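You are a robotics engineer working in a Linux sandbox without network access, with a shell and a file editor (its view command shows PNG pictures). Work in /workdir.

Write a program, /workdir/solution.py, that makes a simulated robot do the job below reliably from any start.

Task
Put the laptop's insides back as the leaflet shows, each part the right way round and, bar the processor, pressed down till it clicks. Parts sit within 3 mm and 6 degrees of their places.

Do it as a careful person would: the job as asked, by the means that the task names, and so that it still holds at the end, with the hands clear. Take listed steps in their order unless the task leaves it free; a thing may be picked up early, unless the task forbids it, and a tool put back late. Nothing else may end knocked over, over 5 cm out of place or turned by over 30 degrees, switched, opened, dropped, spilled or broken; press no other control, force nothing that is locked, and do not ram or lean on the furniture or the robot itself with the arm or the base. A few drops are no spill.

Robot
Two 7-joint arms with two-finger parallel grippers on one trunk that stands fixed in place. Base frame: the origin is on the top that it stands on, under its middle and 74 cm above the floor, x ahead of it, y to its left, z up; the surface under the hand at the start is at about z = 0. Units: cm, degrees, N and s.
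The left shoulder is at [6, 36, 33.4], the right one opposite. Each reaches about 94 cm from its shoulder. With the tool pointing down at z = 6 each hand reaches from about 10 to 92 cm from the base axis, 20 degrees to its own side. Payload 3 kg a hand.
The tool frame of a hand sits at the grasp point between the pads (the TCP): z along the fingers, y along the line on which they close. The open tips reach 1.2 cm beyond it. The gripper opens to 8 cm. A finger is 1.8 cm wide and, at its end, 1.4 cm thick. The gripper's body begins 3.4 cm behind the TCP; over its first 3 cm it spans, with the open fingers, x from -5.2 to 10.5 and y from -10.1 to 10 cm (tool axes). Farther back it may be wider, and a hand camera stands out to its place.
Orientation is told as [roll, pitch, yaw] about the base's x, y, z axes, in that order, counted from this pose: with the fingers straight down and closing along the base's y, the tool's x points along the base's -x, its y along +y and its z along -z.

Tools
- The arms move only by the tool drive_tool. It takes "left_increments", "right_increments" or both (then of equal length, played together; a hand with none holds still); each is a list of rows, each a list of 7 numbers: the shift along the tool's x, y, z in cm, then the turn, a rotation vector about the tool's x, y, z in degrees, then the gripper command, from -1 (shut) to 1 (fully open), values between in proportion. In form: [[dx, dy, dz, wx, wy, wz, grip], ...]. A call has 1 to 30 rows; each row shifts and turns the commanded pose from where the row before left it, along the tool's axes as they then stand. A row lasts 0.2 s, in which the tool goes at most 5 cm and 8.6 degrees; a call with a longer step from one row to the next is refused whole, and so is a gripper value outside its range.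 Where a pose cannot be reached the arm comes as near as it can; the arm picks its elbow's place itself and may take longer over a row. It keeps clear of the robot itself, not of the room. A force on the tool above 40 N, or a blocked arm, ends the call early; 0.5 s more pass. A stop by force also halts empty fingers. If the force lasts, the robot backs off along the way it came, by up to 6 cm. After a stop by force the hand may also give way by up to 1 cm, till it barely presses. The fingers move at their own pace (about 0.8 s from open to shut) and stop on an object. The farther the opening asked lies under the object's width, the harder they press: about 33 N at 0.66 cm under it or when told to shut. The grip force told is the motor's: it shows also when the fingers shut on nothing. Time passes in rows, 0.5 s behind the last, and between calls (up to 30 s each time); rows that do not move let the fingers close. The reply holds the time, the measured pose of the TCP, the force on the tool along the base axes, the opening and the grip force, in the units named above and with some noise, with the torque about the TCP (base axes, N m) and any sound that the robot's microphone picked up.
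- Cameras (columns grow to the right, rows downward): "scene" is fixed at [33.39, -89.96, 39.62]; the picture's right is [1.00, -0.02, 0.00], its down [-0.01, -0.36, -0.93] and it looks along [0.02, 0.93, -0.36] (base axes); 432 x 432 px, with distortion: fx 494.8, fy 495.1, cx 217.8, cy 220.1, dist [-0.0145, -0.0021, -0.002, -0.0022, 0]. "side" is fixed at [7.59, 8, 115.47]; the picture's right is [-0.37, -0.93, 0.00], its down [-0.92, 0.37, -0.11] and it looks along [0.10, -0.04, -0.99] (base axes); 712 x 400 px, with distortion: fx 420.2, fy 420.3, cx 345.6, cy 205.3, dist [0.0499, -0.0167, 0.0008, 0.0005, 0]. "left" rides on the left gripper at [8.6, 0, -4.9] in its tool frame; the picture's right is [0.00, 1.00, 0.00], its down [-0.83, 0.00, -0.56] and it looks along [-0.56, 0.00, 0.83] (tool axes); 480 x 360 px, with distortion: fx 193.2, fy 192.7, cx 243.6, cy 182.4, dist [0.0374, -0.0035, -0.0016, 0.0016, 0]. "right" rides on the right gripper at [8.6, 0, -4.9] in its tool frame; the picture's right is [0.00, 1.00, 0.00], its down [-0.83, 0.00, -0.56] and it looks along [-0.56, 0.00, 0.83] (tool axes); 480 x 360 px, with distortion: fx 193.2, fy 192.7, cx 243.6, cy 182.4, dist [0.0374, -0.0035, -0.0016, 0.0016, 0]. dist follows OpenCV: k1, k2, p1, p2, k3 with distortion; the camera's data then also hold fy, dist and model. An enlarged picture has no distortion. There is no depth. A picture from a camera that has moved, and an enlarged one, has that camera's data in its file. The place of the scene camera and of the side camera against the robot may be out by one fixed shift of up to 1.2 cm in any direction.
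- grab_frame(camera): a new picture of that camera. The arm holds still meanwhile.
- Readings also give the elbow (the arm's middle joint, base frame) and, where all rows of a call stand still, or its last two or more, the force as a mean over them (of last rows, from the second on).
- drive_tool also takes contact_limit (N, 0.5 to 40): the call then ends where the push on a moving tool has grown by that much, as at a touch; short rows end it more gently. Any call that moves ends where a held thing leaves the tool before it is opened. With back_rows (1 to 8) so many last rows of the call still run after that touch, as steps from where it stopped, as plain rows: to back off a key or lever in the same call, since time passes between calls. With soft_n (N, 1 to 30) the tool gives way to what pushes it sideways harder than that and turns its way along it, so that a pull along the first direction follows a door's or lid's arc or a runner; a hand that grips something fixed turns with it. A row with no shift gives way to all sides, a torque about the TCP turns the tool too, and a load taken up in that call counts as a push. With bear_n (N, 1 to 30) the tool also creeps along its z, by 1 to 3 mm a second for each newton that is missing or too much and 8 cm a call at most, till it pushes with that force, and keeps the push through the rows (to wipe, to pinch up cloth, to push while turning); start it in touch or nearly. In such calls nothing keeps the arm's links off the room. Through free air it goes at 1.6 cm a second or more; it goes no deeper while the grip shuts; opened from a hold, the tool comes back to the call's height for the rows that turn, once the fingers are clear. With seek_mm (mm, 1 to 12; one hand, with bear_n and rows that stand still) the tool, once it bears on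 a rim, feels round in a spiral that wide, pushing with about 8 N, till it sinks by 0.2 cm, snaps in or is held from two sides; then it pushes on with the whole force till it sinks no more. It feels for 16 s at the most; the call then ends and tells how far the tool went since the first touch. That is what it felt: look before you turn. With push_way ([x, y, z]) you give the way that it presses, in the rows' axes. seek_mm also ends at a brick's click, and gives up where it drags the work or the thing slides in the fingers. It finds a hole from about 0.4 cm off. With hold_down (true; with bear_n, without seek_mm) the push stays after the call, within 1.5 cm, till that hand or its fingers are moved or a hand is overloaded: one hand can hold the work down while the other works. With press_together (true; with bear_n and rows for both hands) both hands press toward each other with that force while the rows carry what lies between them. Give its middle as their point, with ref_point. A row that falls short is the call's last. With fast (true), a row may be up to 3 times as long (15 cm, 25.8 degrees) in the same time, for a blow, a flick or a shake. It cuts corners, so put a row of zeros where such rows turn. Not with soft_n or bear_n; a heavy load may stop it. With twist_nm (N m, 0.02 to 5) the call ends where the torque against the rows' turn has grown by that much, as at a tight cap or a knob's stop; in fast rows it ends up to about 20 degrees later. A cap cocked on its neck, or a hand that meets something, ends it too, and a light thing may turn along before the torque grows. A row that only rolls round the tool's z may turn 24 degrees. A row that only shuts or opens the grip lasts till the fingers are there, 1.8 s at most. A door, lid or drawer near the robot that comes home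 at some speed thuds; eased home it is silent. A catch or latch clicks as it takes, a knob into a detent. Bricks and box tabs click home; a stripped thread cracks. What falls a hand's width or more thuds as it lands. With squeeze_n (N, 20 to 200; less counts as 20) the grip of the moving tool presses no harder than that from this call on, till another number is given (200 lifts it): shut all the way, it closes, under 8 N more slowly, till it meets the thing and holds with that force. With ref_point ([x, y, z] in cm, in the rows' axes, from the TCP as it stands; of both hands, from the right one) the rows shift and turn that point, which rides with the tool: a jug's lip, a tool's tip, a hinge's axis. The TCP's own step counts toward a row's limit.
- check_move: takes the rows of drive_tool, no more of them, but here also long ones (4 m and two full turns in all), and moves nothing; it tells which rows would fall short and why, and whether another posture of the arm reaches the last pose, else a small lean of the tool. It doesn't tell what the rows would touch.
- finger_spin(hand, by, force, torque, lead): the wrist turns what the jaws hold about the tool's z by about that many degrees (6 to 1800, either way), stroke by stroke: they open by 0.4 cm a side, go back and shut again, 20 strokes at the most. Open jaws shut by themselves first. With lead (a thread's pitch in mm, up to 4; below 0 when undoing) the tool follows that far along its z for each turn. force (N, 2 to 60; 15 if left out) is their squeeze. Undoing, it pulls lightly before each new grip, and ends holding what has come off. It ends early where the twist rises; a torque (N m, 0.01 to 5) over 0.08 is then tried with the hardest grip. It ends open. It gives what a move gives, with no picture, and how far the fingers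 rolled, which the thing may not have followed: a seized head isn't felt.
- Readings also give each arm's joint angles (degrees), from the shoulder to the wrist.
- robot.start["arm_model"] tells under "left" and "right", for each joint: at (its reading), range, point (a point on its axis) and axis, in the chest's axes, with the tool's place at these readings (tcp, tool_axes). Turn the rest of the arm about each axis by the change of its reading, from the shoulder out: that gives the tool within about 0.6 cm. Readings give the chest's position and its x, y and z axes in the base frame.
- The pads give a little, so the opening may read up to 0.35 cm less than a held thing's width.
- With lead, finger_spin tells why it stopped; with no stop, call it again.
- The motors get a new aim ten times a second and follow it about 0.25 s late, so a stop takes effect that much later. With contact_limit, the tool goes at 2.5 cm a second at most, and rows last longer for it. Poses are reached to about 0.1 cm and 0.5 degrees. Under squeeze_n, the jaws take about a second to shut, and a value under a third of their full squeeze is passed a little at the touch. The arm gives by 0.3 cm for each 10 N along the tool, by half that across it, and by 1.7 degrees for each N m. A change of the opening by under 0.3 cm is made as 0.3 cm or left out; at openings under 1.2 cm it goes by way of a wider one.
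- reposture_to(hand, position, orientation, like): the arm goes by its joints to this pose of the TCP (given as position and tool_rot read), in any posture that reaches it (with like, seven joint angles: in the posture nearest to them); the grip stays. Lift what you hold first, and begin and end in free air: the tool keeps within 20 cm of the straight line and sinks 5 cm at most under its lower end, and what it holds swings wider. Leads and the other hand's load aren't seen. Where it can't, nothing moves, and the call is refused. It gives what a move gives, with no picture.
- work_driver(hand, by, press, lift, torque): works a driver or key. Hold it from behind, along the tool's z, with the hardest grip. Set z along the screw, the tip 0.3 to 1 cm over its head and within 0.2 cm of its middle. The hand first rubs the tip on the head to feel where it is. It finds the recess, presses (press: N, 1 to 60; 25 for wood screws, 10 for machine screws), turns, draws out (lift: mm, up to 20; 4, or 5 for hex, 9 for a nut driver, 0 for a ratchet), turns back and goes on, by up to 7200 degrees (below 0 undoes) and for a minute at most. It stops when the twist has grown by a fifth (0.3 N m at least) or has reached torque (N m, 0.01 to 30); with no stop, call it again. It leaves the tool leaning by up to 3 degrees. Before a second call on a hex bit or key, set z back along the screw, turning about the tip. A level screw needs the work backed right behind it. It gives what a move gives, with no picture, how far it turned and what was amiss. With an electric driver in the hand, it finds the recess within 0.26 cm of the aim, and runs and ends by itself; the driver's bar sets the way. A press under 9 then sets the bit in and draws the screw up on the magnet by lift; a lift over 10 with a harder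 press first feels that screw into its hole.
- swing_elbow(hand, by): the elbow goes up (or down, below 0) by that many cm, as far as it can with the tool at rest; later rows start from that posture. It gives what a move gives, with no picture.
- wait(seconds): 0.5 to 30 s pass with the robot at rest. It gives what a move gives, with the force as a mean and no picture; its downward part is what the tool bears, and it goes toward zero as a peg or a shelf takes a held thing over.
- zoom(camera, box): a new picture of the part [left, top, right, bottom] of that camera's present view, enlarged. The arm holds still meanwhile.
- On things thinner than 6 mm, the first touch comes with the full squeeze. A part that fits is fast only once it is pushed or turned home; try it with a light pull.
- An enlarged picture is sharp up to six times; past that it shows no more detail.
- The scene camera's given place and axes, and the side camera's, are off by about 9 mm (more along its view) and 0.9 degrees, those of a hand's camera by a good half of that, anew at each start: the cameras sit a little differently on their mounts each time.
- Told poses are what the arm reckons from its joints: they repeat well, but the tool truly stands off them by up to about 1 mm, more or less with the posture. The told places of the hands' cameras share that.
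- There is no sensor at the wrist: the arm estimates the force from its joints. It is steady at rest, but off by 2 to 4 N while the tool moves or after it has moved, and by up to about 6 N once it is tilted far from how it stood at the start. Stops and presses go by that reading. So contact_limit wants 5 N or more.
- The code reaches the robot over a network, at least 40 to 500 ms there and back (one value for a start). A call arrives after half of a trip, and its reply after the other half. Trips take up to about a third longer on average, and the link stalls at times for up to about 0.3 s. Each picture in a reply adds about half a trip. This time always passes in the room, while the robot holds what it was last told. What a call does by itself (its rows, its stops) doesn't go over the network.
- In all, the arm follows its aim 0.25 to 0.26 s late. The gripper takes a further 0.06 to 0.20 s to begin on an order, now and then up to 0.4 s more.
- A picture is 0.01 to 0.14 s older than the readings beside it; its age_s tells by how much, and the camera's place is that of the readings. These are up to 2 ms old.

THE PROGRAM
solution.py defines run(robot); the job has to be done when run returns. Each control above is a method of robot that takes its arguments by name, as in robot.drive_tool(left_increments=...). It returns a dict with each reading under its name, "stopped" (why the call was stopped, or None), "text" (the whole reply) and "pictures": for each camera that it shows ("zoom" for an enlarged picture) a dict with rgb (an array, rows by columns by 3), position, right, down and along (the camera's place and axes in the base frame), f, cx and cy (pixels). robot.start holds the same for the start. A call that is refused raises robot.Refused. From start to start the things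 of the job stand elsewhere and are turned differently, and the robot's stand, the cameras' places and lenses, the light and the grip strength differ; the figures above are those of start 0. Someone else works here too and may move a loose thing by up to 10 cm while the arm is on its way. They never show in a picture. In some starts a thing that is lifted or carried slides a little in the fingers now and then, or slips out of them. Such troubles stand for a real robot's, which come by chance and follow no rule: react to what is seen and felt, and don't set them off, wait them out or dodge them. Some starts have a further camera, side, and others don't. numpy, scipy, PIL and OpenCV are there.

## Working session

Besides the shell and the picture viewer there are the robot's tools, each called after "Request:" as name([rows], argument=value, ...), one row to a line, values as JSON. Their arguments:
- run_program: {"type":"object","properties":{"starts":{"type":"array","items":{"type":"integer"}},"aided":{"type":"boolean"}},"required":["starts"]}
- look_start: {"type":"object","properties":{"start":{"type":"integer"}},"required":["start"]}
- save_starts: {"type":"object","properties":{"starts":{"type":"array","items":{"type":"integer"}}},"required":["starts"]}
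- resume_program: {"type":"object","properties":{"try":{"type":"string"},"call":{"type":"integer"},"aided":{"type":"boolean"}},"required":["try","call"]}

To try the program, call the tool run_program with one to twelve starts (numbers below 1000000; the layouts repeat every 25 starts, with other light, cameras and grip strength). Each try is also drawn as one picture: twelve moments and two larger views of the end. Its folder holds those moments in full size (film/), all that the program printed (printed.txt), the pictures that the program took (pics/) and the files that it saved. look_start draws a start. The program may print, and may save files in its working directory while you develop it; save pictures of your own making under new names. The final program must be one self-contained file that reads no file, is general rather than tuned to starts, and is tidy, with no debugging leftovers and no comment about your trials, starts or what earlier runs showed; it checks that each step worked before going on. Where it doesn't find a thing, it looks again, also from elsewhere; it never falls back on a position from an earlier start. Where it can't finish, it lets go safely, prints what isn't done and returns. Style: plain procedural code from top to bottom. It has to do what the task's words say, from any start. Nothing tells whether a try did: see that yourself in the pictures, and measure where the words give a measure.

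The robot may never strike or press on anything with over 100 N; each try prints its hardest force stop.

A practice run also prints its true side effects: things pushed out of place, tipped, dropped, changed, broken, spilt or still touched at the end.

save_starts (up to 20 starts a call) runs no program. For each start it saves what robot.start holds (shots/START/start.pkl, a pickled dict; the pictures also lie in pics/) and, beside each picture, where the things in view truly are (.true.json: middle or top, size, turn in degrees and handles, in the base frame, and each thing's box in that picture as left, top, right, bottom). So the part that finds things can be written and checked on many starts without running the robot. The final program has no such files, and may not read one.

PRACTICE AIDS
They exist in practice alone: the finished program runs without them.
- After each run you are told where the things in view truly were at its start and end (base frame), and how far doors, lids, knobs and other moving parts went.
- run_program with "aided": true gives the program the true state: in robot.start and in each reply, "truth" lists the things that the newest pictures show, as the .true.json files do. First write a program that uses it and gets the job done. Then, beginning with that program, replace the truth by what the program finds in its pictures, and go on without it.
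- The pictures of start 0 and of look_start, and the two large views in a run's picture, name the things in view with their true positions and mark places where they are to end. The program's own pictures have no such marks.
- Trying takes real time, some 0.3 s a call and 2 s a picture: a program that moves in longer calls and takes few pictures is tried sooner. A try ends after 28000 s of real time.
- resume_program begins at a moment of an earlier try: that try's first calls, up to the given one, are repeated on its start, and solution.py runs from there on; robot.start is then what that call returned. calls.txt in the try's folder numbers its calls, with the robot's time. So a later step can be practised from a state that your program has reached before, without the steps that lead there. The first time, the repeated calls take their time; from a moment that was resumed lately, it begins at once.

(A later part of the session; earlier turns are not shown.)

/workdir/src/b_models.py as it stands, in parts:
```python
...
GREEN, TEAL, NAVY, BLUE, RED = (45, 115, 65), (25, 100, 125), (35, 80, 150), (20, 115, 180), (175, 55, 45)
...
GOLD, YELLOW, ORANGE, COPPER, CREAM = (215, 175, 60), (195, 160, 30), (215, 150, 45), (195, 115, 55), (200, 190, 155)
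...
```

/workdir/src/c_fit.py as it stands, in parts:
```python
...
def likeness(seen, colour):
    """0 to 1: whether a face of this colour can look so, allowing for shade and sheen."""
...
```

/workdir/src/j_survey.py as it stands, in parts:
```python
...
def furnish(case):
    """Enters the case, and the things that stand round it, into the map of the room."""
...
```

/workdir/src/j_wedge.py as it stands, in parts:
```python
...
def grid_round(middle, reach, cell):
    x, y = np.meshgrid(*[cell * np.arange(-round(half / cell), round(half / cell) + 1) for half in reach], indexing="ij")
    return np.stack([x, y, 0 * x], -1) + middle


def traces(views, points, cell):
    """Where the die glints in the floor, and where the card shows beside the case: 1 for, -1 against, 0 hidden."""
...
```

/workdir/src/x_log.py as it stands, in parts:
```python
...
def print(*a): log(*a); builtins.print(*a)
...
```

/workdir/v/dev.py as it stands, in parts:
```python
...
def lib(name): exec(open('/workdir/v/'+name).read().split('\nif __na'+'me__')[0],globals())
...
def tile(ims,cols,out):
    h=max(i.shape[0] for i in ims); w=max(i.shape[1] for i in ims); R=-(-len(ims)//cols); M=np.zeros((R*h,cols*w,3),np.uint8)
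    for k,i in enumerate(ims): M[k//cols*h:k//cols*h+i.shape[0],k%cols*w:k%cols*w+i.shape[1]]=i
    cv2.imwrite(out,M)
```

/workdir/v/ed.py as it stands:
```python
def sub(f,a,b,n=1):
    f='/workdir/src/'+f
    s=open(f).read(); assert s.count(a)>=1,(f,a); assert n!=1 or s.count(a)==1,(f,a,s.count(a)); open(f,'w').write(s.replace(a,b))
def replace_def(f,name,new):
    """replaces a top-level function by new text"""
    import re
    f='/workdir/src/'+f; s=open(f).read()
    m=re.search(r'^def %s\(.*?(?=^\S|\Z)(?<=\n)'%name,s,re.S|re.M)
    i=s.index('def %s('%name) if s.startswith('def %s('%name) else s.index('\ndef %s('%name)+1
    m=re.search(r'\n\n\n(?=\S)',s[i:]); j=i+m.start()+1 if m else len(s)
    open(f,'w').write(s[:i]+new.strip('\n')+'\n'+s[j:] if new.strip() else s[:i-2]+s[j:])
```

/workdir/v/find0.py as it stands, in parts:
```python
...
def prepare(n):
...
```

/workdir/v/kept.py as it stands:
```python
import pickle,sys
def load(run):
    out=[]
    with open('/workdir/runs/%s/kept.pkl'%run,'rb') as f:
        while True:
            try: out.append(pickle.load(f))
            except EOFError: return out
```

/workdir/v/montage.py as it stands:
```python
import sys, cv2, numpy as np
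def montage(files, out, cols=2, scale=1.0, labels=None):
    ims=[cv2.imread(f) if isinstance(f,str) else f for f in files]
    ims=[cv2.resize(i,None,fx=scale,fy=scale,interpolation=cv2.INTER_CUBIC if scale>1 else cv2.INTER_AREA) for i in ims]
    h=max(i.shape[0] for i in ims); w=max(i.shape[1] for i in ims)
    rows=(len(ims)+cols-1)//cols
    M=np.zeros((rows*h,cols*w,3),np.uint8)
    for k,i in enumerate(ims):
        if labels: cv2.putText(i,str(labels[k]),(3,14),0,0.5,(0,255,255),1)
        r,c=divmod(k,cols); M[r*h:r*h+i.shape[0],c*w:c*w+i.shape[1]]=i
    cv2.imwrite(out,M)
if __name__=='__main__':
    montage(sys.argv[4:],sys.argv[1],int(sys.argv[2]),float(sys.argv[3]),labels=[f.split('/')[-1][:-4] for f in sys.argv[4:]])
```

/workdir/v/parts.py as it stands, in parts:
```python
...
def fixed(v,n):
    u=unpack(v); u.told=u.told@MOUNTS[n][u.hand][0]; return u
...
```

```bash
cd /workdir && cat src/j_survey.py src/j_wedge.py src/k_job.py
```

```text
# ---------------------------------------------------------------- looking for the case and the parts

def furnish(case):
    """Enters the case, and the things that stand round it, into the map of the room."""
    ROOM.frame = shift(*case[:2, 3]) @ turn(z=heading_of(case @ DOWN)[0])
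    ROOM.tall = [(shape(ROBOT_BODY), np.eye(4)), (shape(SURROUNDINGS), ROOM.frame)]
    ROOM.fixed[:] = 0
    for body, pose in [*ROOM.tall, (shape(CASE + MATS), ROOM.frame)]:
        stamp(ROOM.fixed, body, pose)


def find_case():
    case = BASES["case"]
    stamp(ROOM.fixed, shape(ROBOT_BODY), np.eye(4))
    use("right")
    for y in (-8, 8, -26):
        target = np.array([36, y, LEVEL])
        travel("right", aimed_at(target, 42, 0, 24))
        view = picture_of("right", target, 80)
        poses = [fit(case, pose, [view], [0.5, 0.5, 0.5, 1, 1, 1], (1.5, 1.0, 0.5))
                 for _, pose in likely_poses(view, pattern_of(case, np.eye(4), 0.4), 360, 3)]
        poses = [pose @ turn(z=yaw) for pose in poses for yaw in (0, 180)]
        best = max(poses, key=lambda pose: evidence(case, pose, [view]))
        if evidence(case, best, [view]) > 0.25:
            return best
    raise Trouble("the case was not found")


def calibrate(hand, rough):
    """Looks at the case from several sides, to learn where it is and how this hand's camera sits and sees."""
    case, maps, middle, views = BASES["case"], height_maps(), apply(rough, [0, 0, 1.2]), []
    use(hand)
    for yaw, pitch in ((-80, 30), (-80, 0), (0, 4), (0, 30), (80, 30), (80, 4)):
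        pose = aimed_at(middle, 22, bearing(hand, middle) - SIDE[hand] * yaw, pitch)
        if within_reach(hand, pose, maps):
            travel(hand, pose, maps)
            views += [picture_of(hand, apply(rough, [x, 0, 1.2]), 26) for x in (-8, 8)]
    pose = fit(case, rough, views[::3], [0.5, 0.5, 0.5, 1, 1, 1], (1.2,))
    ROOM.case[hand] = calibrate_mount(hand, case, pose, views, (1.5, 1.2, 1.0, 0.7, 0.5, 0.3, 0.2, 0.15, 0.12, 0.12, 0.12))
    own, seen = face_colours(case, ROOM.case[hand], views)
    WHITE_BALANCE[hand] = 0.92 * np.array(GREY) / np.median(seen[np.all(own == GREY, axis=1)], axis=0)
    if edge_score(case, ROOM.case[hand], views) < 0.4:
        raise Trouble(f"the {hand} camera does not see the case clearly")


def taken_places():
    """Marks where no further part is to be expected, or where something known could pass for one."""
    taken = np.zeros(MAP_SIZE, np.float32)
    stamp(taken, shape([solid for solid in CASE if solid[1] == STEEL] + [box(-100, -51, -40, 40, 0, 1, None)]), ROOM.frame)
    for part in ROOM.parts:
        if part.pose is not None:
            stamp(taken, shape(BOARD[1:2]) if part.name == "main board" else part.kind.body, raised(part.pose, 1))
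    return cv2.dilate(taken, np.ones((5, 5)))


def recognise(parts, views, together=False):
    """Searches the views for these parts, the large ones first. Those that are not seen are left without a pose."""
    for part in parts:
        part.pose = None
    for kind in sorted(KINDS, key=lambda kind: (kind.name in ("lid hinge", "coin cell"), -kind.size)):
        wanted = [part for part in parts if part.kind is kind]
        if not wanted or not views:
            continue
        taken = taken_places()
        found = sightings(kind, views, UPRIGHT, taken, together)
        if sum(sighting.score > 0.5 for sighting in distinct(kind, found)) < len(wanted):
            found += sightings(kind, views, kind.rests, taken, together)
        for part, sighting in zip(wanted, distinct(kind, found)):
            if sighting.score > 0.22:
                part.pose, part.doubt = sighting.pose, sighting.doubt


def survey(round_number):
    """Looks all over the table for the loose parts, in each round from other places."""
    views, sway = [], (0, 8, -8)[round_number % 3]
    for row, across in enumerate((-44, -27, -9, 9, 27, 44)[::SIDE[ROBOT.busy]]):
        for x in (12, 33, 55)[::1 if row % 2 else -1]:
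            spots = np.array([(x + dx, ROOM.frame[1, 3] - across + sway + dy, LEVEL) for dx in range(-10, 11, 2) for dy in range(-10, 11, 2)])
            spots = spots[height_at(cv2.dilate(ROOM.fixed, np.ones((61, 61))), spots) < 2.5]
            if len(spots):
                target = min(spots, key=lambda spot: np.hypot(spot[0] - x, spot[1] - ROOM.frame[1, 3] + across - sway))
                views += views_of(target, 35, 45, turned=5 * sway)
    recognise([part for part in ROOM.parts if not part.seated], views)


def levelled(kind, pose, views):
    """The pose set level on the ground below it, if that suits the views as well."""
    axis = np.abs(pose[2, :3]).argmax()
    up = pose[:3, axis] * np.sign(pose[2, axis])
    middle = shift(*apply(pose, kind.middle))
    level = middle @ turn(*np.degrees(np.cross(up, UP))) @ inverse(middle) @ pose
    ground = np.percentile(height_at(ROOM.fixed, apply(level, kind.points)), 70)
    rise = ground - apply(level, kind.body.corners)[:, 2].min()
    if up[2] < 0.99 or ground > 1 or abs(rise) > 0.25:
        return pose
    level = fit(kind.body, raised(level, rise), views, [0.2, 0.2, 0.005, 0.02, 0.02, 3], (0.15, 0.1))
    return level if evidence(kind.body, level, views) > 0.87 * evidence(kind.body, pose, views) else pose


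def examine(part):
    """Measures the part's pose from two close pictures. Tells whether it is there."""
    kind, place = part.kind, middle_of(part)
    views = views_of(place, 13 + kind.size / 2, 1.3 * kind.size + 5, (-0.3, 0.3), turned=60 * (len(kind.refuted) % 3))
    if not views:
        return False
    poses = [fit(kind.body, part.pose, views, part.doubt, (0.6, 0.4, 0.25, 0.15, 0.1))]
    if evidence(kind.body, poses[0], views) < 0.5:
        recognise([part], views, together=True)
        poses += [] if part.pose is None else [fit(kind.body, part.pose, views, part.doubt, (0.15, 0.1))]
    part.pose = levelled(kind, max(poses, key=lambda pose: evidence(kind.body, pose, views)), views)
    part.doubt = doubt_about(part.pose, shift(*middle_of(part)), np.array([0.15, 0.15, 0.15, 3, 3, 3]))
    if evidence(kind.body, part.pose, views) > 0.3:
        return True
    kind.refuted.append(place)
    part.pose = None
    return False


def locate(part):
    """Finds the part: where it was last seen, else near there, else anywhere on the table."""
    if part.pose is not None:
        place = middle_of(part)
        if examine(part):
            return
        recognise([part], views_of(place, 30, 38))
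    for round_number in range(1, 5):
        if part.pose is not None and examine(part):
            return
        if round_number < 4:
            survey(round_number)
    raise Trouble(f"the {part.name} was not found")
# ---------------------------------------------------------------- a processor that is caught under the case
# Between the case and its tray, a processor gives way only slowly, under a steady push. Till it reaches the wall, just
# its mirror-like die shows through the floor.

SUNKEN, DIE_TOP, CARD_TOP = 0.84, 1.23, 1.14
DIE, CARD = np.array([0.625, 0.79]), np.array([1.75, 1.75])
CASE_EDGE, TRAY_EDGE = np.array([16.0, 11.0]), np.array([17.2, 11.95])
CORNERS = np.array([(1, 1, 0), (1, -1, 0), (-1, -1, 0), (-1, 1, 0)])
SLIP = 0.2  # the share of a stroke by which the fingertips creep over the processor


def inset(frame, half, points):
    """How far inside a rectangle the points lie."""
    return np.min(half - np.abs(apply(inverse(frame), points)[..., :2]), axis=-1)


def under_case(pose, half=CARD):
    """How far each corner of the processor, or of its die, lies inside the outline of the case."""
    return inset(ROOM.frame, CASE_EDGE, apply(pose, CORNERS * [*half, 0]))


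def overlap_with_case(pose):
    return max(under_case(pose).max(), inset(pose, CARD, apply(ROOM.frame, CORNERS * [*CASE_EDGE, 0])).max())


def grid_round(middle, reach, cell):
    x, y = np.meshgrid(*[cell * np.arange(-round(half / cell), round(half / cell) + 1) for half in reach], indexing="ij")
    return np.stack([x, y, 0 * x], -1) + middle


def traces(views, points, cell):
    """Where the die glints in the floor, and where the card shows beside the case: 1 for, -1 against, 0 hidden."""
    heights = cv2.dilate(ROOM.fixed, np.ones((3, 3)))
    ground = height_at(heights, points)
    floor, glints, beside, greens = [], [], [], []
    for view in views:
        coarse = points[::4, ::4]
        seen = unhidden(Record(**{**vars(view), "hiding": view.hiding[:1]}), coarse.reshape(-1, 3)).reshape(coarse.shape[:2])
        seen = cv2.erode(np.uint8(seen), np.ones((5, 5))).repeat(4, 0).repeat(4, 1)[:len(points), :points.shape[1]] > 0
        rays = camera_of(view)[:3, 3] - points
        for rise in (0.1, 0.25, 0.45, 0.7):
            seen &= height_at(heights, points + rise * rays / rays[..., 2:]) < DIE_TOP + rise
        colours = colours_at(view, project(view, points), 0.7)
        level, weight = np.log(colours + 25), np.float32(seen & (np.abs(ground - 1.2) < 0.02))[..., None]
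        blurred = cv2.blur(np.dstack([level * weight, weight]), (int(5 / cell),) * 2)
        floor.append(weight)
        glints.append(level - blurred[..., :3] / (blurred[..., 3:] + 1e-6))
        beside.append(seen & (ground < 1.1))
        greens.append(beside[-1] * np.maximum(likeness(colours, np.float32(GREEN)), likeness(colours, np.float32(GOLD))))
    count = np.sum(floor, axis=0)
    mean, square = (np.sum(np.multiply(floor, np.power(glints, power)), axis=0) / (count + 1e-6) for power in (1, 2))
    glint = np.mean(square - np.where(mean > 0, 0.7, 0.97) * mean ** 2, axis=-1)
    die = (count[..., 0] > 1) * (glint - 0.045 ** 2) / (glint + 0.045 ** 2)
    return np.float32(die), np.float32((2 * np.sum(greens, axis=0) - np.sum(beside, axis=0)) / np.maximum(np.sum(beside, axis=0), 1))


def sunken_pose(views, middle, reach, cell):
    """The pose of a processor under the case that suits the views best, or None."""
    points = grid_round([*middle[:2], 1.2], reach, cell)
    die, card = traces(views, points, cell)
    patch, found = grid_round(0, (3, 3), cell), []
    for yaw in np.arange(0, 180, 60 * cell):
        score = 0
        for trace, half, hole in ((die, DIE, 0), (card, CARD, inset(turn(z=yaw), DIE, patch) > 0)):
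            depth = inset(turn(z=yaw), half, patch)
            score += cv2.filter2D(trace, -1, np.clip(0.5 + depth / cell, 0, 1) - hole, borderType=cv2.BORDER_CONSTANT)
            score -= cv2.filter2D(np.maximum(trace, 0), -1, 0.6 * (np.abs(depth + 0.25) < 0.2), borderType=cv2.BORDER_CONSTANT)
        place = points.reshape(-1, 3)[score.argmax()]
        found.append(Record(cost=-score.max() * cell ** 2, pose=shift(*place[:2], SUNKEN) @ turn(z=yaw)))
    best = cheapest(found)
    return best.pose if best.cost < -0.35 else None


def ways_out(pose, maps):
    """Straight strokes for the processor, first those that bring it fastest out from under the case."""
    cell, reach = 0.2, np.array([16, 21])
    points = grid_round(ROOM.frame[:3, 3], reach, cell)
    depth, tall = inset(ROOM.frame, CASE_EDGE, points), height_at(maps.plain, points) > 1.25
    room = np.minimum(distance_transform_edt(~(tall & (depth > 0.35)), cell), distance_transform_edt(~(tall & (depth < -0.2)), cell) - 1.2)
    toll = 1 + 3 * np.clip(1.7 - room, 0, 1) + 40 * np.clip(0.7 - room, 0, 0.7)
    left = np.where(depth < -3, 0.0, 1e4)
    for _ in range(120):
        for step in [(i, j) for i in range(-2, 3) for j in range(-2, 3) if np.gcd(i, j) == 1]:
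            left = np.minimum(left, np.roll(left, step, (0, 1)) + cell * np.hypot(*step) * toll)
    strokes = []
    for angle in range(0, 360, 15):
        for length in (0.35, 0.5, 0.8, 1.3, 2, 3, 4.5):
            step = apply(turn(z=angle), [length, 0, 0])
            line = (np.linspace(pose[:3, 3], pose[:3, 3] + step, 20) - points[0, 0])[:, :2].T / cell
            tolls, lefts = (map_coordinates(values, line, order=1, mode="nearest") for values in (toll, left))
            strokes.append(((lefts[0] - lefts[-1]) / (tolls.mean() * (length + 0.2)), step))
    return [step for gain, step in sorted(strokes, key=lambda stroke: -stroke[0]) if gain > 0.3]


def plan_stroke(part):
    """Where to set the edge of the shut fingertips on the caught processor, and how far to push it; or None."""
    maps, pose, settings = height_maps(part), part.pose, []
    for yaw in heading_of(ROOM.frame @ DOWN)[0] + np.arange(0, 360, 45):
        for pitch in (8, -8, 22, 38):
            lean = turn(z=yaw) @ on_tip_edge(pitch)
            tips = apply(lean, finger_points(0))
            for hand in HANDS:
                tool = shift(*pose[:2, 3], DIE_TOP) @ lean
                cost = strain_at(hand, tool) + abs(pitch) / 25 + 2 * (hand != ROBOT.busy) + gap(tool, tool_pose(hand))[1] / 200
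                settings.append(Record(hand=hand, lean=lean, tips=tips[tips[:, 2] < 0.9][::2], cost=cost + tries_of(part, hand, tool),
                                       edge=np.linspace(-1.3, 1.3, 14)[:, None] * lean[:3, 1]))
    settings = sorted((setting for setting in settings if setting.cost < 6), key=lambda setting: setting.cost)
    for step in ways_out(pose, maps):
        for half, top in ((CARD, CARD_TOP), (DIE, DIE_TOP)):
            if half is DIE and under_case(shift(*step) @ pose, DIE).min() < -0.1:
                continue
            plan = cheapest(stroke_on(pose, half, top, step, setting, maps) for setting in settings)
            if plan:
                return plan
    return None


def stroke_on(pose, half, top, step, setting, maps):
    """The best plan for this step with the fingertips set so on this face of the processor, or None."""
    spots = grid_round([*pose[:2, 3], top], (2.4, 2.4), 0.1).reshape(-1, 3)
    spots = spots[(inset(pose, half, spots) > -0.6) & (height_at(maps.sharp, spots) < top) & (inset(ROOM.frame, TRAY_EDGE, spots + step) > 0)]
    edges = spots[:, None] + setting.edge
    depth = np.minimum(inset(pose, half, edges), inset(pose, half, edges + SLIP * step))
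    bearing_on = depth > 0.08
    middles = (bearing_on[..., None] * edges).sum(1) / np.maximum(bearing_on.sum(1), 1)[:, None]
    cost = np.abs(np.cross(unit(step), middles - pose[:3, 3])[:, 2]) + 0.5 * np.linalg.norm(middles - spots, axis=1)
    cost += 3 * np.maximum(0, 0.35 - depth.max(1)) + 3 / np.maximum(bearing_on.sum(1), 0.01)
    spots = spots[np.argsort(cost)[:np.sum(bearing_on.sum(1) >= 3)]]
    cost = np.sort(cost)[:len(spots)]
    for share in (1, 0, *np.arange(0.35, np.linalg.norm(step), 0.35) / np.linalg.norm(step)):
        tips = spots[:, None] + share * step + setting.tips
        free = np.all(tips[..., 2] > height_at(maps.sharp, tips), axis=1)
        spots, cost = spots[free], cost[free]
    if not len(spots):
        return None
    tool = shift(*spots[0]) @ setting.lean
    if min(room_below(maps.wide, moved, PALM_POINTS) for moved in (tool, shift(*step) @ tool)) < 0.3:
        return None
    return Record(hand=setting.hand, tool=tool, step=step, cost=setting.cost + cost[0])


def press_with(hand, push):
    """Moves the aim of the tool, which is held fast, so that it pushes more nearly with that force."""
    step = (push + np.array(ROBOT.now[hand + "_force"])) / 26
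    step *= min(1, 0.4 / (np.linalg.norm(step) + 1e-6))
    row = [*map(float, step @ tool_pose(hand)[:3, :3] / 3), 0, 0, 0, -1]
    return call("drive_tool", **{hand + "_increments": [row] * 3})["stopped"]


def stroke(plan):
    """Bears on the processor and pushes it along, till the stroke is done or it stalls. Tells how far it came."""
    hand, way, length = plan.hand, unit(plan.step), np.linalg.norm(plan.step)
    touch(hand, plan.tool, [shift(*plan.step) @ plan.tool])
    start, gone = tool_pose(hand)[:3, 3], [0.0]
    stopped = any(press_with(hand, -26 * UP) for _ in range(3))
    while not stopped and gone[-1] < length - 0.04 and (len(gone) < 8 or gone[-1] - gone[-5] > 0.07):
        aim = unit((start + (gone[-1] + 1) * way - tool_pose(hand)[:3, 3]) * [1, 1, 0])
        stopped = press_with(hand, 22 * aim - 26 * UP)
        if len(gone) > 2 and not stopped:
            call("wait", seconds=float(np.clip(80 * (length - gone[-1]), 1, 8)))
        gone.append((tool_pose(hand)[:3, 3] - start) @ way)
    for force in (26, 20, 12, 4, 0):
        if np.linalg.norm(ROBOT.now[hand + "_force"]) > max(force, 5):
            press_with(hand, -force * UP)
    lift(hand, 4)
    return gone[-1] * way * (1 - SLIP)


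def watch_sunken(place):
    """Looks closely, from above and aslant, for a processor under the case near that place."""
    views = views_of(place + 0.4 * UP, 15, 11, leaning=28) + views_of(place + 0.4 * UP, 16, 12, (-0.4, 0.4), leaning=4)
    return sunken_pose(views, place, (4.5, 4.5), 0.05) if views else None


def is_caught(part):
    return overlap_with_case(part.pose) > 0.1 and middle_of(part)[2] < 1.3 and tilt_of(part.pose) < 10


def free_processor(part, views):
    """If the processor is not lying in the open, searches these views of the case for it and works it out from under it."""
    if part.pose is not None and examine(part) and not is_caught(part):
        return
    pose = sunken_pose(views, ROOM.frame[:3, 3], (14.5, 19.5), 0.1)
    for _ in range(40):
        part.pose = None if pose is None else watch_sunken(pose[:3, 3])
        if part.pose is None or not is_caught(part):
            break
        plan, pose = plan_stroke(part), part.pose
        if plan is None:
            if not set_aside(neighbours(part)):
                raise Trouble("there is no way to push the processor out from under the case")
            continue
        try:
            pose = shift(*stroke(plan)) @ pose
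        except Trouble:
            part.tried.append((plan.hand, plan.tool))
            let_go(plan.hand)
    else:
        raise Trouble("the processor does not come out from under the case")
    if pose is not None:
        part.pose = pose if part.pose is None else part.pose
        part.doubt = doubt_about(part.pose, part.pose, np.array([0.3, 0.3, 0.3, 8, 8, 5]))
# ---------------------------------------------------------------- the job

def is_in_seat(part, height):
    """Whether the part is in its place, the right way round, and stands no more than that above it."""
    step = difference(part.pose, nearest_seat(ROBOT.busy, part))
    turned = 0 if part.name == "coin cell" else abs(step[5])
    lean = np.radians(tilt_of(part.pose)) * part.kind.size / 4
    return np.linalg.norm(step[:2]) < 0.24 and turned < 5 and step[2] + lean < height


def move(part, to_seat):
    """Brings the part to its seat, if that is asked for and can be done, or else to open ground. Tells whether it moved."""
    maps = height_maps(part)
    grips = ways_to_pick(part, maps)
    for _ in range(5):
        plan = plan_to_seat(part, grips, maps) if to_seat else None
        if plan is None or plan.cost > 7:
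            plan = cheapest([plan, plan_aside(part, grips, maps)])
        if plan is None:
            return False
        part.tried.append((plan.hand, part.pose @ tool_on(plan.grip, plan.depth)))
        try:
            go_above(part, plan)
        except Trouble:
            continue
        pick_up(part, plan)
        put_down(part, plan)
        return True
    return False


def loose_parts(without):
    return [part for part in ROOM.parts if not part.seated and part.pose is not None and part is not without]


def in_the_way(part):
    """The loose parts that lie on this part or on its seat."""
    seat = raised(nearest_seat(ROBOT.busy, part), -2)
    poses = [part.pose] + [shift(x, y) @ seat for x in (-0.6, 0.6) for y in (-0.6, 0.6)]
    return [other for other in loose_parts(part) if any(lies_over(other, part.kind.body, pose) for pose in poses)]


def set_aside(parts):
    """Takes the first of these parts that can be moved to open ground. Tells whether there was one."""
    return any(examine(other) and move(other, False) for other in parts)


def neighbours(part):
    def distance(other):
        return np.linalg.norm(apply(other.pose, other.kind.points)[:, None] - apply(part.pose, part.kind.points), axis=2).min()

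    return sorted((other for other in loose_parts(part) if distance(other) < 4), key=distance)


def work_on(part):
    """Takes one step toward having the part in place. Tells whether it is."""
    locate(part)
    if part.name == "processor" and is_in_seat(part, 0.16):
        return True
    if part.name != "processor" and is_in_seat(part, 0.45) and part.presses < 2:
        part.presses += 1
        part.pose = nearest_seat(ROBOT.busy, part)
        press_home(part)
        return part.clicked
    part.presses = 0
    if not (set_aside(in_the_way(part)) or move(part, True) or set_aside(neighbours(part)) or slide(part)):
        raise Trouble(f"there is no way to grip the {part.name}")
    return False


def install(part):
    troubles = []
    for _ in range(14):
        try:
            if work_on(part):
                part.seated, part.pose = True, nearest_seat(ROBOT.busy, part)
                return
        except Trouble as trouble:
            troubles.append(trouble)
            let_go(ROBOT.busy)
            if len(troubles) == 8:
                break
    raise Trouble(troubles[-1] if troubles else f"the {part.name} does not go home")


def inspect():
    """Looks over the filled case, and marks the parts that are not as they should be."""
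    views = [view for x in (-9, 9) for view in views_of(apply(ROOM.frame, [x, 0, 2]), 22, 26, (-0.3, 0.3))]
    for part in ROOM.parts:
        if part.name != "processor":
            others = [(other.kind.body, other.pose) for other in ROOM.parts if other is not part and other.name != "main board"]
            seen = [Record(**{**vars(view), "hiding": view.hiding + others}) for view in views]
            part.doubt = doubt_about(part.pose, part.pose, np.array([0.15, 0.15, 0.15, 2, 2, 2]))
            part.pose = fit(part.kind.body, part.pose, seen, part.doubt, (0.4, 0.25, 0.15))
            part.seated = evidence(part.kind.body, part.pose, seen) > 0.2 and is_in_seat(part, 0.3)


def run(robot):
    ROBOT.api, ROBOT.now = robot, robot.start
    ROOM.parts = [new_part(kind, seat) for kind in KINDS for seat in kind.seats]
    try:
        rough = find_case()
        furnish(rough)
        for hand in HANDS:
            calibrate(hand, rough)
        furnish(nudged(ROOM.case["left"], difference(ROOM.case["right"], ROOM.case["left"]) / 2))
        survey(0)
        for _ in range(2):
            for part in ROOM.parts:
                if not part.seated:
                    install(part)
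            inspect()
            if all(part.seated for part in ROOM.parts):
                break
    except Trouble as trouble:
        print("Stopped:", trouble)
    for hand in HANDS:
        try:
            let_go(hand)
            park(hand)
        except Trouble as trouble:
            print("Stopped:", trouble)
    missing = [part.name for part in ROOM.parts if not part.seated]
    print("Not done: " + ", ".join(missing) if missing else "All parts are in place.")
```

```bash
cd /workdir && cat /tmp/t1.py; echo ------; cat v/dev.py; echo ------; cat v/find1.py; echo ------; cat src/x_log.py; echo -----; cat v/build; cat v/plan0.py
```

```text
exec(open('/workdir/v/dev.py').read()); lib('find1.py')
_ch=cheapest
def cheapest(f):
    b=_ch(f); print('   score %.2f'%-b.cost,end=' '); return b
def show(p): return None if p is None else (apply(inverse(F),p[:3,3]),round(heading_of(p@DOWN)[0]%180))
for n in map(int,sys.argv[1:]):
    d,F=prepare(n); furnish(F)
    T=[t for t in d['truth'] if t['name']=='processor']
    print(n,[(apply(inverse(F),t['centre']),t['yaw']%180) for t in T])
    vs=[fixed(v,n) for v in d['calib']]
    t=time.time(); p=sunken_pose(vs[::3],F[:3,3],(14.5,19.5),0.1); print(show(p),'%.1f s'%(time.time()-t))
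    for tt,cv in d['close']:
        if tt['name']=='processor' and cv and p is not None:
            t=time.time(); q=sunken_pose([fixed(v,n) for v in cv],p[:3,3],(4.5,4.5),0.05); print(show(q),'%.1f s'%(time.time()-t))
------
import sys,pickle,time,glob,json
sys.path.insert(0,'/workdir/v')
import numpy as np, cv2
np.set_printoptions(precision=2,suppress=True,linewidth=170)
for f in sorted(glob.glob('/workdir/src/[a-w]_*.py')): exec(compile(open(f).read(),f,'exec'))
from montage import montage
import ortho as O
def overlay(body,pose,view,s=1.5,crop=None,flip=True):
    im=cv2.resize(np.uint8(view.rgb[:,:,::-1]),None,fx=s,fy=s,interpolation=cv2.INTER_CUBIC)
    eye=apply(inverse(pose),camera_of(view)[:3,3]); px=np.linalg.norm(eye)/view.f
    e=outline(body,eye,5*px/s,1.2*px); P=apply(pose,e.points); ok=unhidden(view,P)
    for u,v in (project(view,P[ok])+.5)*s-.5: cv2.circle(im,(int(round(u)),int(round(v))),1,(0,0,255),-1)
    return np.ascontiguousarray(im[::-1,::-1]) if flip else im
def orth(view,pose,x0,x1,y0,y1,z,s,grid=0.5):
    return O.ortho(dict(rgb=np.uint8(view.rgb),f=view.f,cx=view.centre[0],cy=view.centre[1]),pose,x0,x1,y0,y1,z,s,T=camera_of(view),grid=grid)[0]
def face_offsets(body,pose,views,reach=0.25,thr=0.015):
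    sets=pose if views is None else [(pose,views)]
    ms=[(all_matches(body,p,v,reach),p) for p,v in sets]
    for m,p in ms: m.pull=m.by_pose[:,:3]@p[:3,:3]
    m=Record(**{k:np.concatenate([vars(m)[k] for m,_ in ms]) for k in vars(ms[0][0])})
    a,b=body.sides[m.edge].T; t=unit(body.ends[m.edge,1]-body.ends[m.edge,0])
    A=np.linalg.inv(np.stack([body.planes[a,:3],body.planes[b,:3],t],1))
    pull=m.pull
    n=len(body.planes); J=np.zeros((len(a),n)); i=np.arange(len(a))
    J[i,a]+=dot(pull,A[:,:,0]); J[i,b]+=dot(pull,A[:,:,1])
    step=np.zeros(n)
    for w in (5,4,3,2,2,1.5,1.5,1.2):
        miss=(m.offset-(J@step)[:,None])/(w*m.stride[:,None]); c=m.strength*np.exp(-.5*miss**2); k=c.argmax(1)
        W=m.weight*c[i,k]/0.03**2; H=(J.T*W)@J+np.eye(n)/0.15**2
        step=np.linalg.solve(H,J.T@(W*m.offset[i,k]))
    sd=np.sqrt(np.diag(np.linalg.inv(H)))
    for s,(c,col) in enumerate(body.solids):
        if col is None: continue
        idx=np.where(body.owner==s)[0]; out=[]
        if len(idx)>8:
            ax=np.argmax(np.abs(body.planes[idx,:3]).max(0)*0+[(np.abs(body.planes[idx,k])<1e-4).sum() for k in range(3)])
            side=[j for j in idx if abs(body.planes[j,ax])<1e-4]; o=[k for k in range(3) if k!=ax]
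            if side:
                B=np.c_[body.planes[side][:,o],np.ones(len(side))]/sd[side,None]
                r=np.linalg.lstsq(B,step[side]/sd[side],rcond=None)[0]
                out.append('c{}={} dr={:.2f}'.format(''.join('xyz'[k] for k in o),c.mean(0)[o]+r[:2],r[2]))
            idx=[j for j in idx if j not in side]
        for j in idx:
            k=np.abs(body.planes[j,:3]).argmax(); sg=body.planes[j,k]
            if abs(sg)>0.99 and sd[j]<0.04: out.append('xyz'[k]+('1' if sg>0 else '0')+'=%.2f'%((-body.planes[j,3]+step[j])*sg)+('(%+.2f)'%(step[j]*sg) if abs(step[j])>thr else ''))
        print(' ',s,c.mean(0).round(1),' '.join(sorted(out)))

def unpack(d):
    return Record(rgb=np.float32(d['rgb']),told=d['told'],hand=d['hand'],f=d['f'],centre=d['centre'],blurred={},flattened={},hiding=[(hand_shape(d['w']),d['tool'])],tool=d['tool'])
def lib(name): exec(open('/workdir/v/'+name).read().split('\nif __na'+'me__')[0],globals())
from kept import load as kept
def use_view(d):
    MOUNT[d['hand']]=d['mount']; WHITE_BALANCE[d['hand']]=d['wb']; return unpack(d)
def kind(name): return next(k for k in KINDS if k.name==name)
def tile(ims,cols,out):
    h=max(i.shape[0] for i in ims); w=max(i.shape[1] for i in ims); R=-(-len(ims)//cols); M=np.zeros((R*h,cols*w,3),np.uint8)
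    for k,i in enumerate(ims): M[k//cols*h:k//cols*h+i.shape[0],k%cols*w:k%cols*w+i.shape[1]]=i
    cv2.imwrite(out,M)
------
exec(open("/workdir/v/dev.py").read()); lib("find0.py")
TR=pickle.load(open('/workdir/v/trueposes.pkl','rb'))
TALL=shape(SURROUNDINGS); BODY=shape(ROBOT_BODY)
def survey_views(n):
    d,F=prepare(n); vs=[fixed(v,n) for v in d['survey']]
    for v in vs: v.hiding+=[(TALL,F),(BODY,np.eye(4))]
    return d,F,vs
ORDER=sorted(KINDS,key=lambda k:(k.name in('lid hinge','coin cell','power jack'),-k.size))
if __name__=='__main__':
  for n in map(int,sys.argv[1:]):
    d,F,vs=survey_views(n); t0=time.time(); out=[]
    taken=np.zeros(MAP_SIZE,'f4'); stamp(taken,shape([s for s in CASE if s[1]==STEEL]),F)
    for k in ORDER:
        S=sightings(k,vs,[np.eye(4)],cv2.dilate(taken,np.ones((5,5)))); T=[t for t in d['truth'] if t['name']==k.name]; T2=[t for t,_ in d['close'] if t['name']==k.name]
        def near(s,t): return np.linalg.norm((s.place-t['centre'])[:2])<1.2 and abs((heading_of(s.pose@DOWN)[0]-t['yaw']+k.period/2)%k.period-k.period/2)<20
        line='%-13s'%k.name; bad=False
        for i,s in enumerate(S[:len(k.seats)+1]):
            ok=any(near(s,t) for t in T+T2)
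            line+=' %s%.2f/%.2f'%('T' if ok else 'F',s.score,s.first)+('' if ok else str(s.place[:2].round()))
            if i<len(k.seats):
                bad|=not ok or s.score<0.35
                stamp(taken,shape(BOARD[1:2]) if k.name=='main board' else k.body,s.pose)
        if bad: print(n,line,[(t['centre'],t['yaw'],t['tilt']) for t in T+[u for u in T2 if u['centre'] not in [t['centre'] for t in T]]])
    print('time %.0f'%(time.time()-t0))
------
import pickle, time as _time, traceback, builtins
_log=open('log.txt','w')
def log(*a): _log.write(' '.join(map(str,a))+'\n'); _log.flush()
def print(*a): log(*a); builtins.print(*a)
np.set_printoptions(precision=2,suppress=True,linewidth=170)
def pack(v): return dict(rgb=np.uint8(v.rgb),told=v.told,hand=v.hand,f=v.f,centre=v.centre,tool=v.hiding[0][1],w=v.w,mount=MOUNT[v.hand].copy(),wb=WHITE_BALANCE[v.hand].copy())
NCALL=[0]; KEPT=[]; LAST=[]; TRUTH={}
def at(): return '[%d %.0fs]'%(NCALL[0],ROBOT.now['time_s'])
def pp(p): return None if p is None else '%s yaw %.0f tilt %.0f'%(p[:3,3],heading_of(p@DOWN)[0],tilt_of(p))
def wrap(name):
    def deco(g):
        f=globals()[name]
        globals()[name]=lambda *a,**k: g(f,*a,**k)
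    return deco
@wrap('call')
def _(f,control,**a):
    r=f(control,**a); NCALL[0]+=1
    for l in r['text'].splitlines():
        if l.startswith('heard'): log('     HEARD',at(),control,l)
    if control=='check_move' and 'every row is in reach' not in r['text']: log('     check',r['text'].split('(')[-1][:110])
    if r.get('stopped') and 'force on the tool changed' not in r['stopped']: log('     STOPPED',at(),control,r['stopped'][:150])
    return r
@wrap('picture_of')
def _(f,h,*a):
    v=f(h,*a); v.w=ROBOT.now[h+'_grip_width']; LAST.append(v); del LAST[:-30]; return v
def keep(tag,name,pose,views):
    KEPT.append((tag,name,NCALL[0],pose,[pack(v) for v in views]))
    with open('kept.pkl','ab') as fh: pickle.dump(KEPT.pop(),fh)
_init=Trouble.__init__
def _ti(self,*a): _init(self,*a); log('   TROUBLE',at(),str(a[0])[:200])
Trouble.__init__=_ti
@wrap('stretch')
def _(f,h,m): log('     stretch',at(),h,ROBOT.now[h+'_joint angles']); f(h,m)
@wrap('calibrate')
def _(f,h,r): f(h,r); log('calib',at(),h,pp(ROOM.case[h]),WHITE_BALANCE[h]); keep('case',h,ROOM.case[h],[])
@wrap('recognise')
def _(f,parts,views,together=False):
    t=_time.process_time(); f(parts,views,together)
    if not together: keep('survey','',None,views)
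    log('   recognise',at(),len(views),'views cpu %.0f'%(_time.process_time()-t),*['\n      %s %s'%(p.name,pp(None if p.pose is None else p.pose@shift(*p.kind.middle))) for p in parts] if not together else [pp(parts[0].pose)])
@wrap('examine')
def _(f,p):
    q=p.pose; r=f(p); keep('examine',p.name,p.pose if r else q,LAST[-2:])
    log('  examine',at(),p.name,ROBOT.busy,r,r and pp(p.pose@shift(*p.kind.middle)),r and 'ev %.2f'%evidence(p.kind.body,p.pose,LAST[-2:]), difference(p.pose,nearest_seat(ROBOT.busy,p)) if r and gap(p.pose,nearest_seat(ROBOT.busy,p))[0]<2 else ''); return r
@wrap('install')
def _(f,p): log(p.name.upper(),at()); f(p)
@wrap('go_above')
def _(f,p,pl):
    g=pl.grip; log('  plan',at(),p.name,pl.hand,'SEAT' if pl.to_seat else 'ASIDE '+pp(pl.goal),'w %.2f'%g.width,g.frame[:3,3],'pitch',g.pitch,'depth %.2f drop %.2f spread %.1f cost %.1f'%(pl.depth,pl.drop,g.spread,pl.cost)); f(p,pl)
@wrap('check_hold')
def _(f,h,p,g):
    a=p.in_hand
    try: f(h,p,g)
    finally:
        keep('hold',p.name,tool_pose(h)@p.in_hand,LAST[-1:])
        log('   hold',at(),'w %.2f'%ROBOT.now[h+'_grip_width'],p.in_hand[:3,3]-a[:3,3],rotation_of(p.in_hand@inverse(a)),'%.2f'%edge_score(p.kind.body,tool_pose(h)@p.in_hand,LAST[-1:]))
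SEAT=[None]
@wrap('seat_as_seen')
def _(f,h,p,s): r=f(h,p,s); SEAT[0]=r; log('   seat',difference(r,s)); return r
@wrap('release')
def _(f,h):
    L=ROBOT.held[h]; g=SEAT[0] if L.plan.to_seat and SEAT[0] is not None else L.plan.goal
    log('   release',at(),difference(tool_pose(h)@L.part.in_hand,g),ROBOT.now[h+'_force']); f(h)
@wrap('bear_down')
def _(f,h,n,**k): a=tool_pose(h); f(h,n,**k); log('   bear',at(),n,k,difference(tool_pose(h),a)[:3],ROBOT.now[h+'_force'])
@wrap('inspect')
def _(f):
    f(); keep('inspect','',None,LAST[-4:])
    for p in ROOM.parts: log('inspect',p.name,p.seated,difference(p.pose,nearest_seat(ROBOT.busy,p)))
@wrap('run')
def _(f,robot):
    try: f(robot)
    except Exception: log(traceback.format_exc()); builtins.print('CRASH')
    log('end',at(),'cpu %.0f'%_time.process_time())
@wrap('touch')
def _(f,h,t,*a): log('   touch',at(),h,pp(t@DOWN)); f(h,t,*a); log('   touched',at(),difference(tool_pose(h),t)[:3],ROBOT.now[h+'_force'])
@wrap('plan_to_slide')
def _(f,p,m): r=f(p,m); log('  slideplan',at(),p.name,r and (r.hand,r.step[:3,3])); return r
-----
#!/bin/bash
# v/build [experiment]  -> solution.py
cd /workdir
python3 - "$@" <<'P'
import sys,glob
fs=sorted(glob.glob('src/[a-w]_*.py'))+['src/x_%s.py'%a for a in sys.argv[1:]]
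open('solution.py','w').write('\n\n'.join(open(f).read() for f in fs))
P
python3 -c "import ast;ast.parse(open('solution.py').read())"
exec(open("/workdir/v/dev.py").read()); lib("find1.py")
ROBOT.busy='right'
KIND={k.name:k for k in KINDS}
import os
def scene(n):
    f='/tmp/scene%d.pkl'%n
    for h in HANDS: ROOM.case[h]=MOUNTS[n][h][1]
    furnish(nudged(ROOM.case["left"], difference(ROOM.case["right"], ROOM.case["left"]) / 2))
    ROOM.parts=[new_part(k,s) for k in KINDS for s in k.seats]
    for t,p in TR[n]:
        q=[x for x in ROOM.parts if x.name==t['name'] and x.pose is None]
        if q: q[0].pose=p; q[0].t=t
if __name__=='__main__':
  for n in map(int,sys.argv[1:]):
    scene(n); print(n,ROOM.frame[:2,3])
    for p in ROOM.parts:
        if p.pose is not None:
            t=time.time(); maps=height_maps(p); g=ways_to_pick(p,maps); a=plan_to_seat(p,g,maps)
            b=plan_aside(p,g,maps) if not a or a.cost>5 else None
            if not a or a.cost>5: print('    ',p.name,middle_of(p),p.t['centre'],'tilt %.0f'%tilt_of(p.pose),len(g),a and (a.hand,a.grip.pitch,'%.1f'%a.cost,'%.2f'%a.drop),b and (b.hand,b.grip.pitch,'%.1f'%b.cost,b.goal[:3,3],round(tilt_of(b.goal))),[o.name for o in in_the_way(p)])
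        p.pose=seat_poses('left',p)[0]; p.seated=True
```

```bash
cd /workdir && cat v/find0.py | head -40; cat > /tmp/t2.py <<'E'
exec(open('/workdir/v/dev.py').read()); lib('find1.py')
ims=[]
for n in map(int,sys.argv[1:]):
    d,F=prepare(n); furnish(F)
    vs=[fixed(v,n) for v in d['calib']]
    pts=grid_round([*F[:2,3],1.2],(14.5,19.5),0.1)
    die,card=traces(vs[::3],pts,0.1)
    im=np.dstack([np.clip(128+127*die,0,255),np.clip(128+127*card,0,255),np.full_like(die,128)]).astype('u1')[::-1,::-1]
    im=np.ascontiguousarray(im); cv2.putText(im,str(n),(5,20),0,0.7,(0,0,255),2); ims.append(im)
    print(n,len(vs))
tile(ims,3,'/tmp/a.png')
E
export OMP_NUM_THREADS=1 OPENBLAS_NUM_THREADS=1; python3 /tmp/t2.py 1 2 3 12 17 0
```

```text
exec(open('/workdir/v/parts.py').read())
def prepare(n):
    d=load(n); case=BASES['case']
    for h in HANDS:
        WHITE_BALANCE[h]=np.ones(3)
        own,seen=face_colours(case,MOUNTS[n][h][1],[fixed(v,n) for v in d['calib'] if v['hand']==h])
        WHITE_BALANCE[h]=0.92*np.array(GREY)/np.median(seen[np.all(own==GREY,1)],0)
        ROOM.case[h]=MOUNTS[n][h][1]
    F=shift(*(ROOM.case['left'][:2,3]+ROOM.case['right'][:2,3])/2)@turn(z=-90)
    ROOM.fixed[:]=0; stamp(ROOM.fixed,shape(ROBOT_BODY),np.eye(4)); stamp(ROOM.fixed,shape(CASE+MATS+SURROUNDINGS),F)
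    return d,F
if __name__=='__main__':
    R={}; TR={}
    for n in FILES:
        d,F=prepare(n)
        for t,vs in d['close']:
            if not vs or t['name'] not in KIND: continue
            vs=[fixed(v,n) for v in vs]; B=KIND[t['name']].body
            p,s=best_fit(B,t,vs)
            TR.setdefault(n,[]).append((t,p))
            R.setdefault(t['name'],[]).append((n,edge_score(B,p,vs,0.05),colour_score(B,p,vs),face_colours(B,p,vs)))
    pickle.dump(TR,open('/workdir/v/trueposes.pkl','wb'))
    for k,L in R.items():
        print(k); print('  e',np.sort([x[1] for x in L])); print('  c',np.sort([x[2] for x in L]), [x[0] for x in L if x[1]*x[2]<0.3])
        own=np.concatenate([x[3][0] for x in L]); seen=np.concatenate([x[3][1] for x in L])
        for c in np.unique(own,axis=0):
            m=np.all(own==c,1); print('    ',c,np.median(seen[m],0).round(),np.percentile(seen[m].mean(1),[10,90]).round(),'%.2f'%likeness(seen[m],c).mean())
1 64
2 40
3 40
12 64Traceback (most recent call last):
  File "/tmp/t2.py", line 4, in <module>
    d,F=prepare(n); furnish(F)
        ~~~~~~~^^^
  File "<string>", line 3, in prepare
  File "<string>", line 4, in load
KeyError: 17
```

View /tmp/a.png

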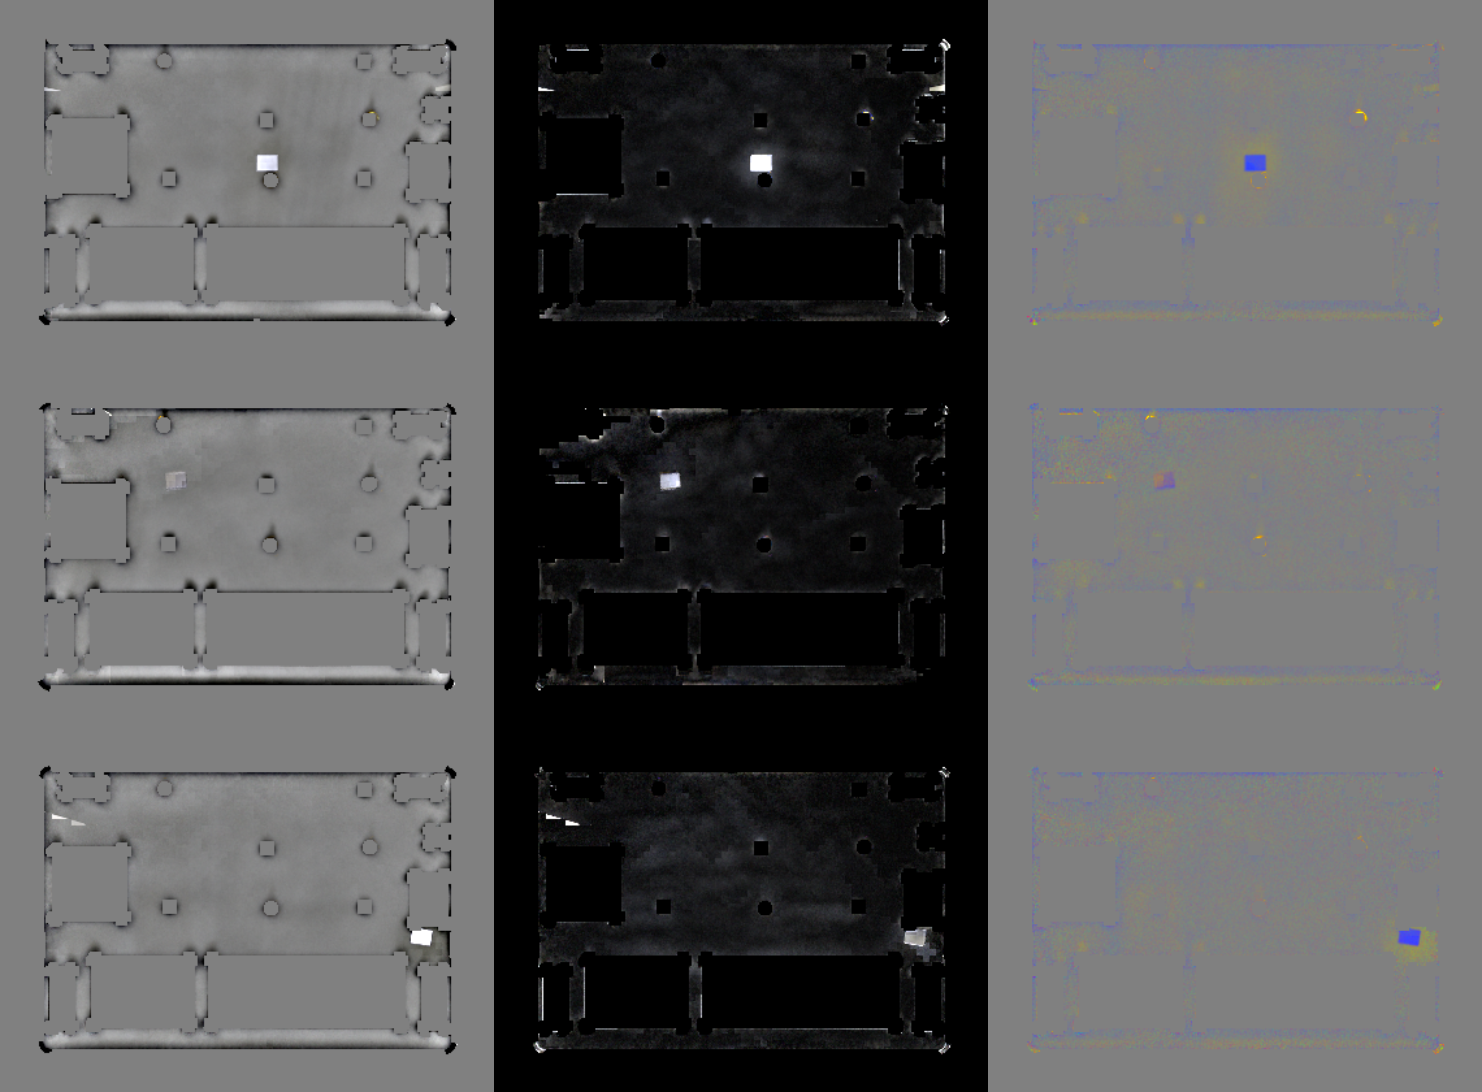

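```bash
cd /workdir && python3 - <<'E'
import sys; sys.path.insert(0,'v')
from ed import *
sub('src/j_wedge.py','''        beside.append(seen & (ground < 1.1))
        greens.append(beside[-1] * np.maximum(likeness(colours, np.float32(GREEN)), likeness(colours, np.float32(GOLD))))
''','''        red, green, blue = np.moveaxis(level, -1, 0)
        beside.append(seen & (ground < 1.1) & (green - blue < 0.55))
        greens.append(beside[-1] * np.clip((green - np.maximum(red, blue)) / 0.12 - 0.3, 0, 1))
''')
E
export OMP_NUM_THREADS=1 OPENBLAS_NUM_THREADS=1; python3 - <<'E'
exec(open('/workdir/v/dev.py').read()); lib('find1.py'); print(sorted(FILES))
E
python3 /tmp/t2.py 1 2 3 12 5 0
```

```text
[0, 1, 2, 3, 5, 6, 10, 12, 14, 21, 22, 23]
1 64
2 40
3 40
12 64
5 64
0 32Traceback (most recent call last):
  File "<stdin>", line 3, in <module>
  File "/workdir/v/ed.py", line 3, in sub
    s=open(f).read(); assert s.count(a)>=1,(f,a); assert n!=1 or s.count(a)==1,(f,a,s.count(a)); open(f,'w').write(s.replace(a,b))
      ~~~~^^^
FileNotFoundError: [Errno 2] No such file or directory: '/workdir/src/src/j_wedge.py'
```

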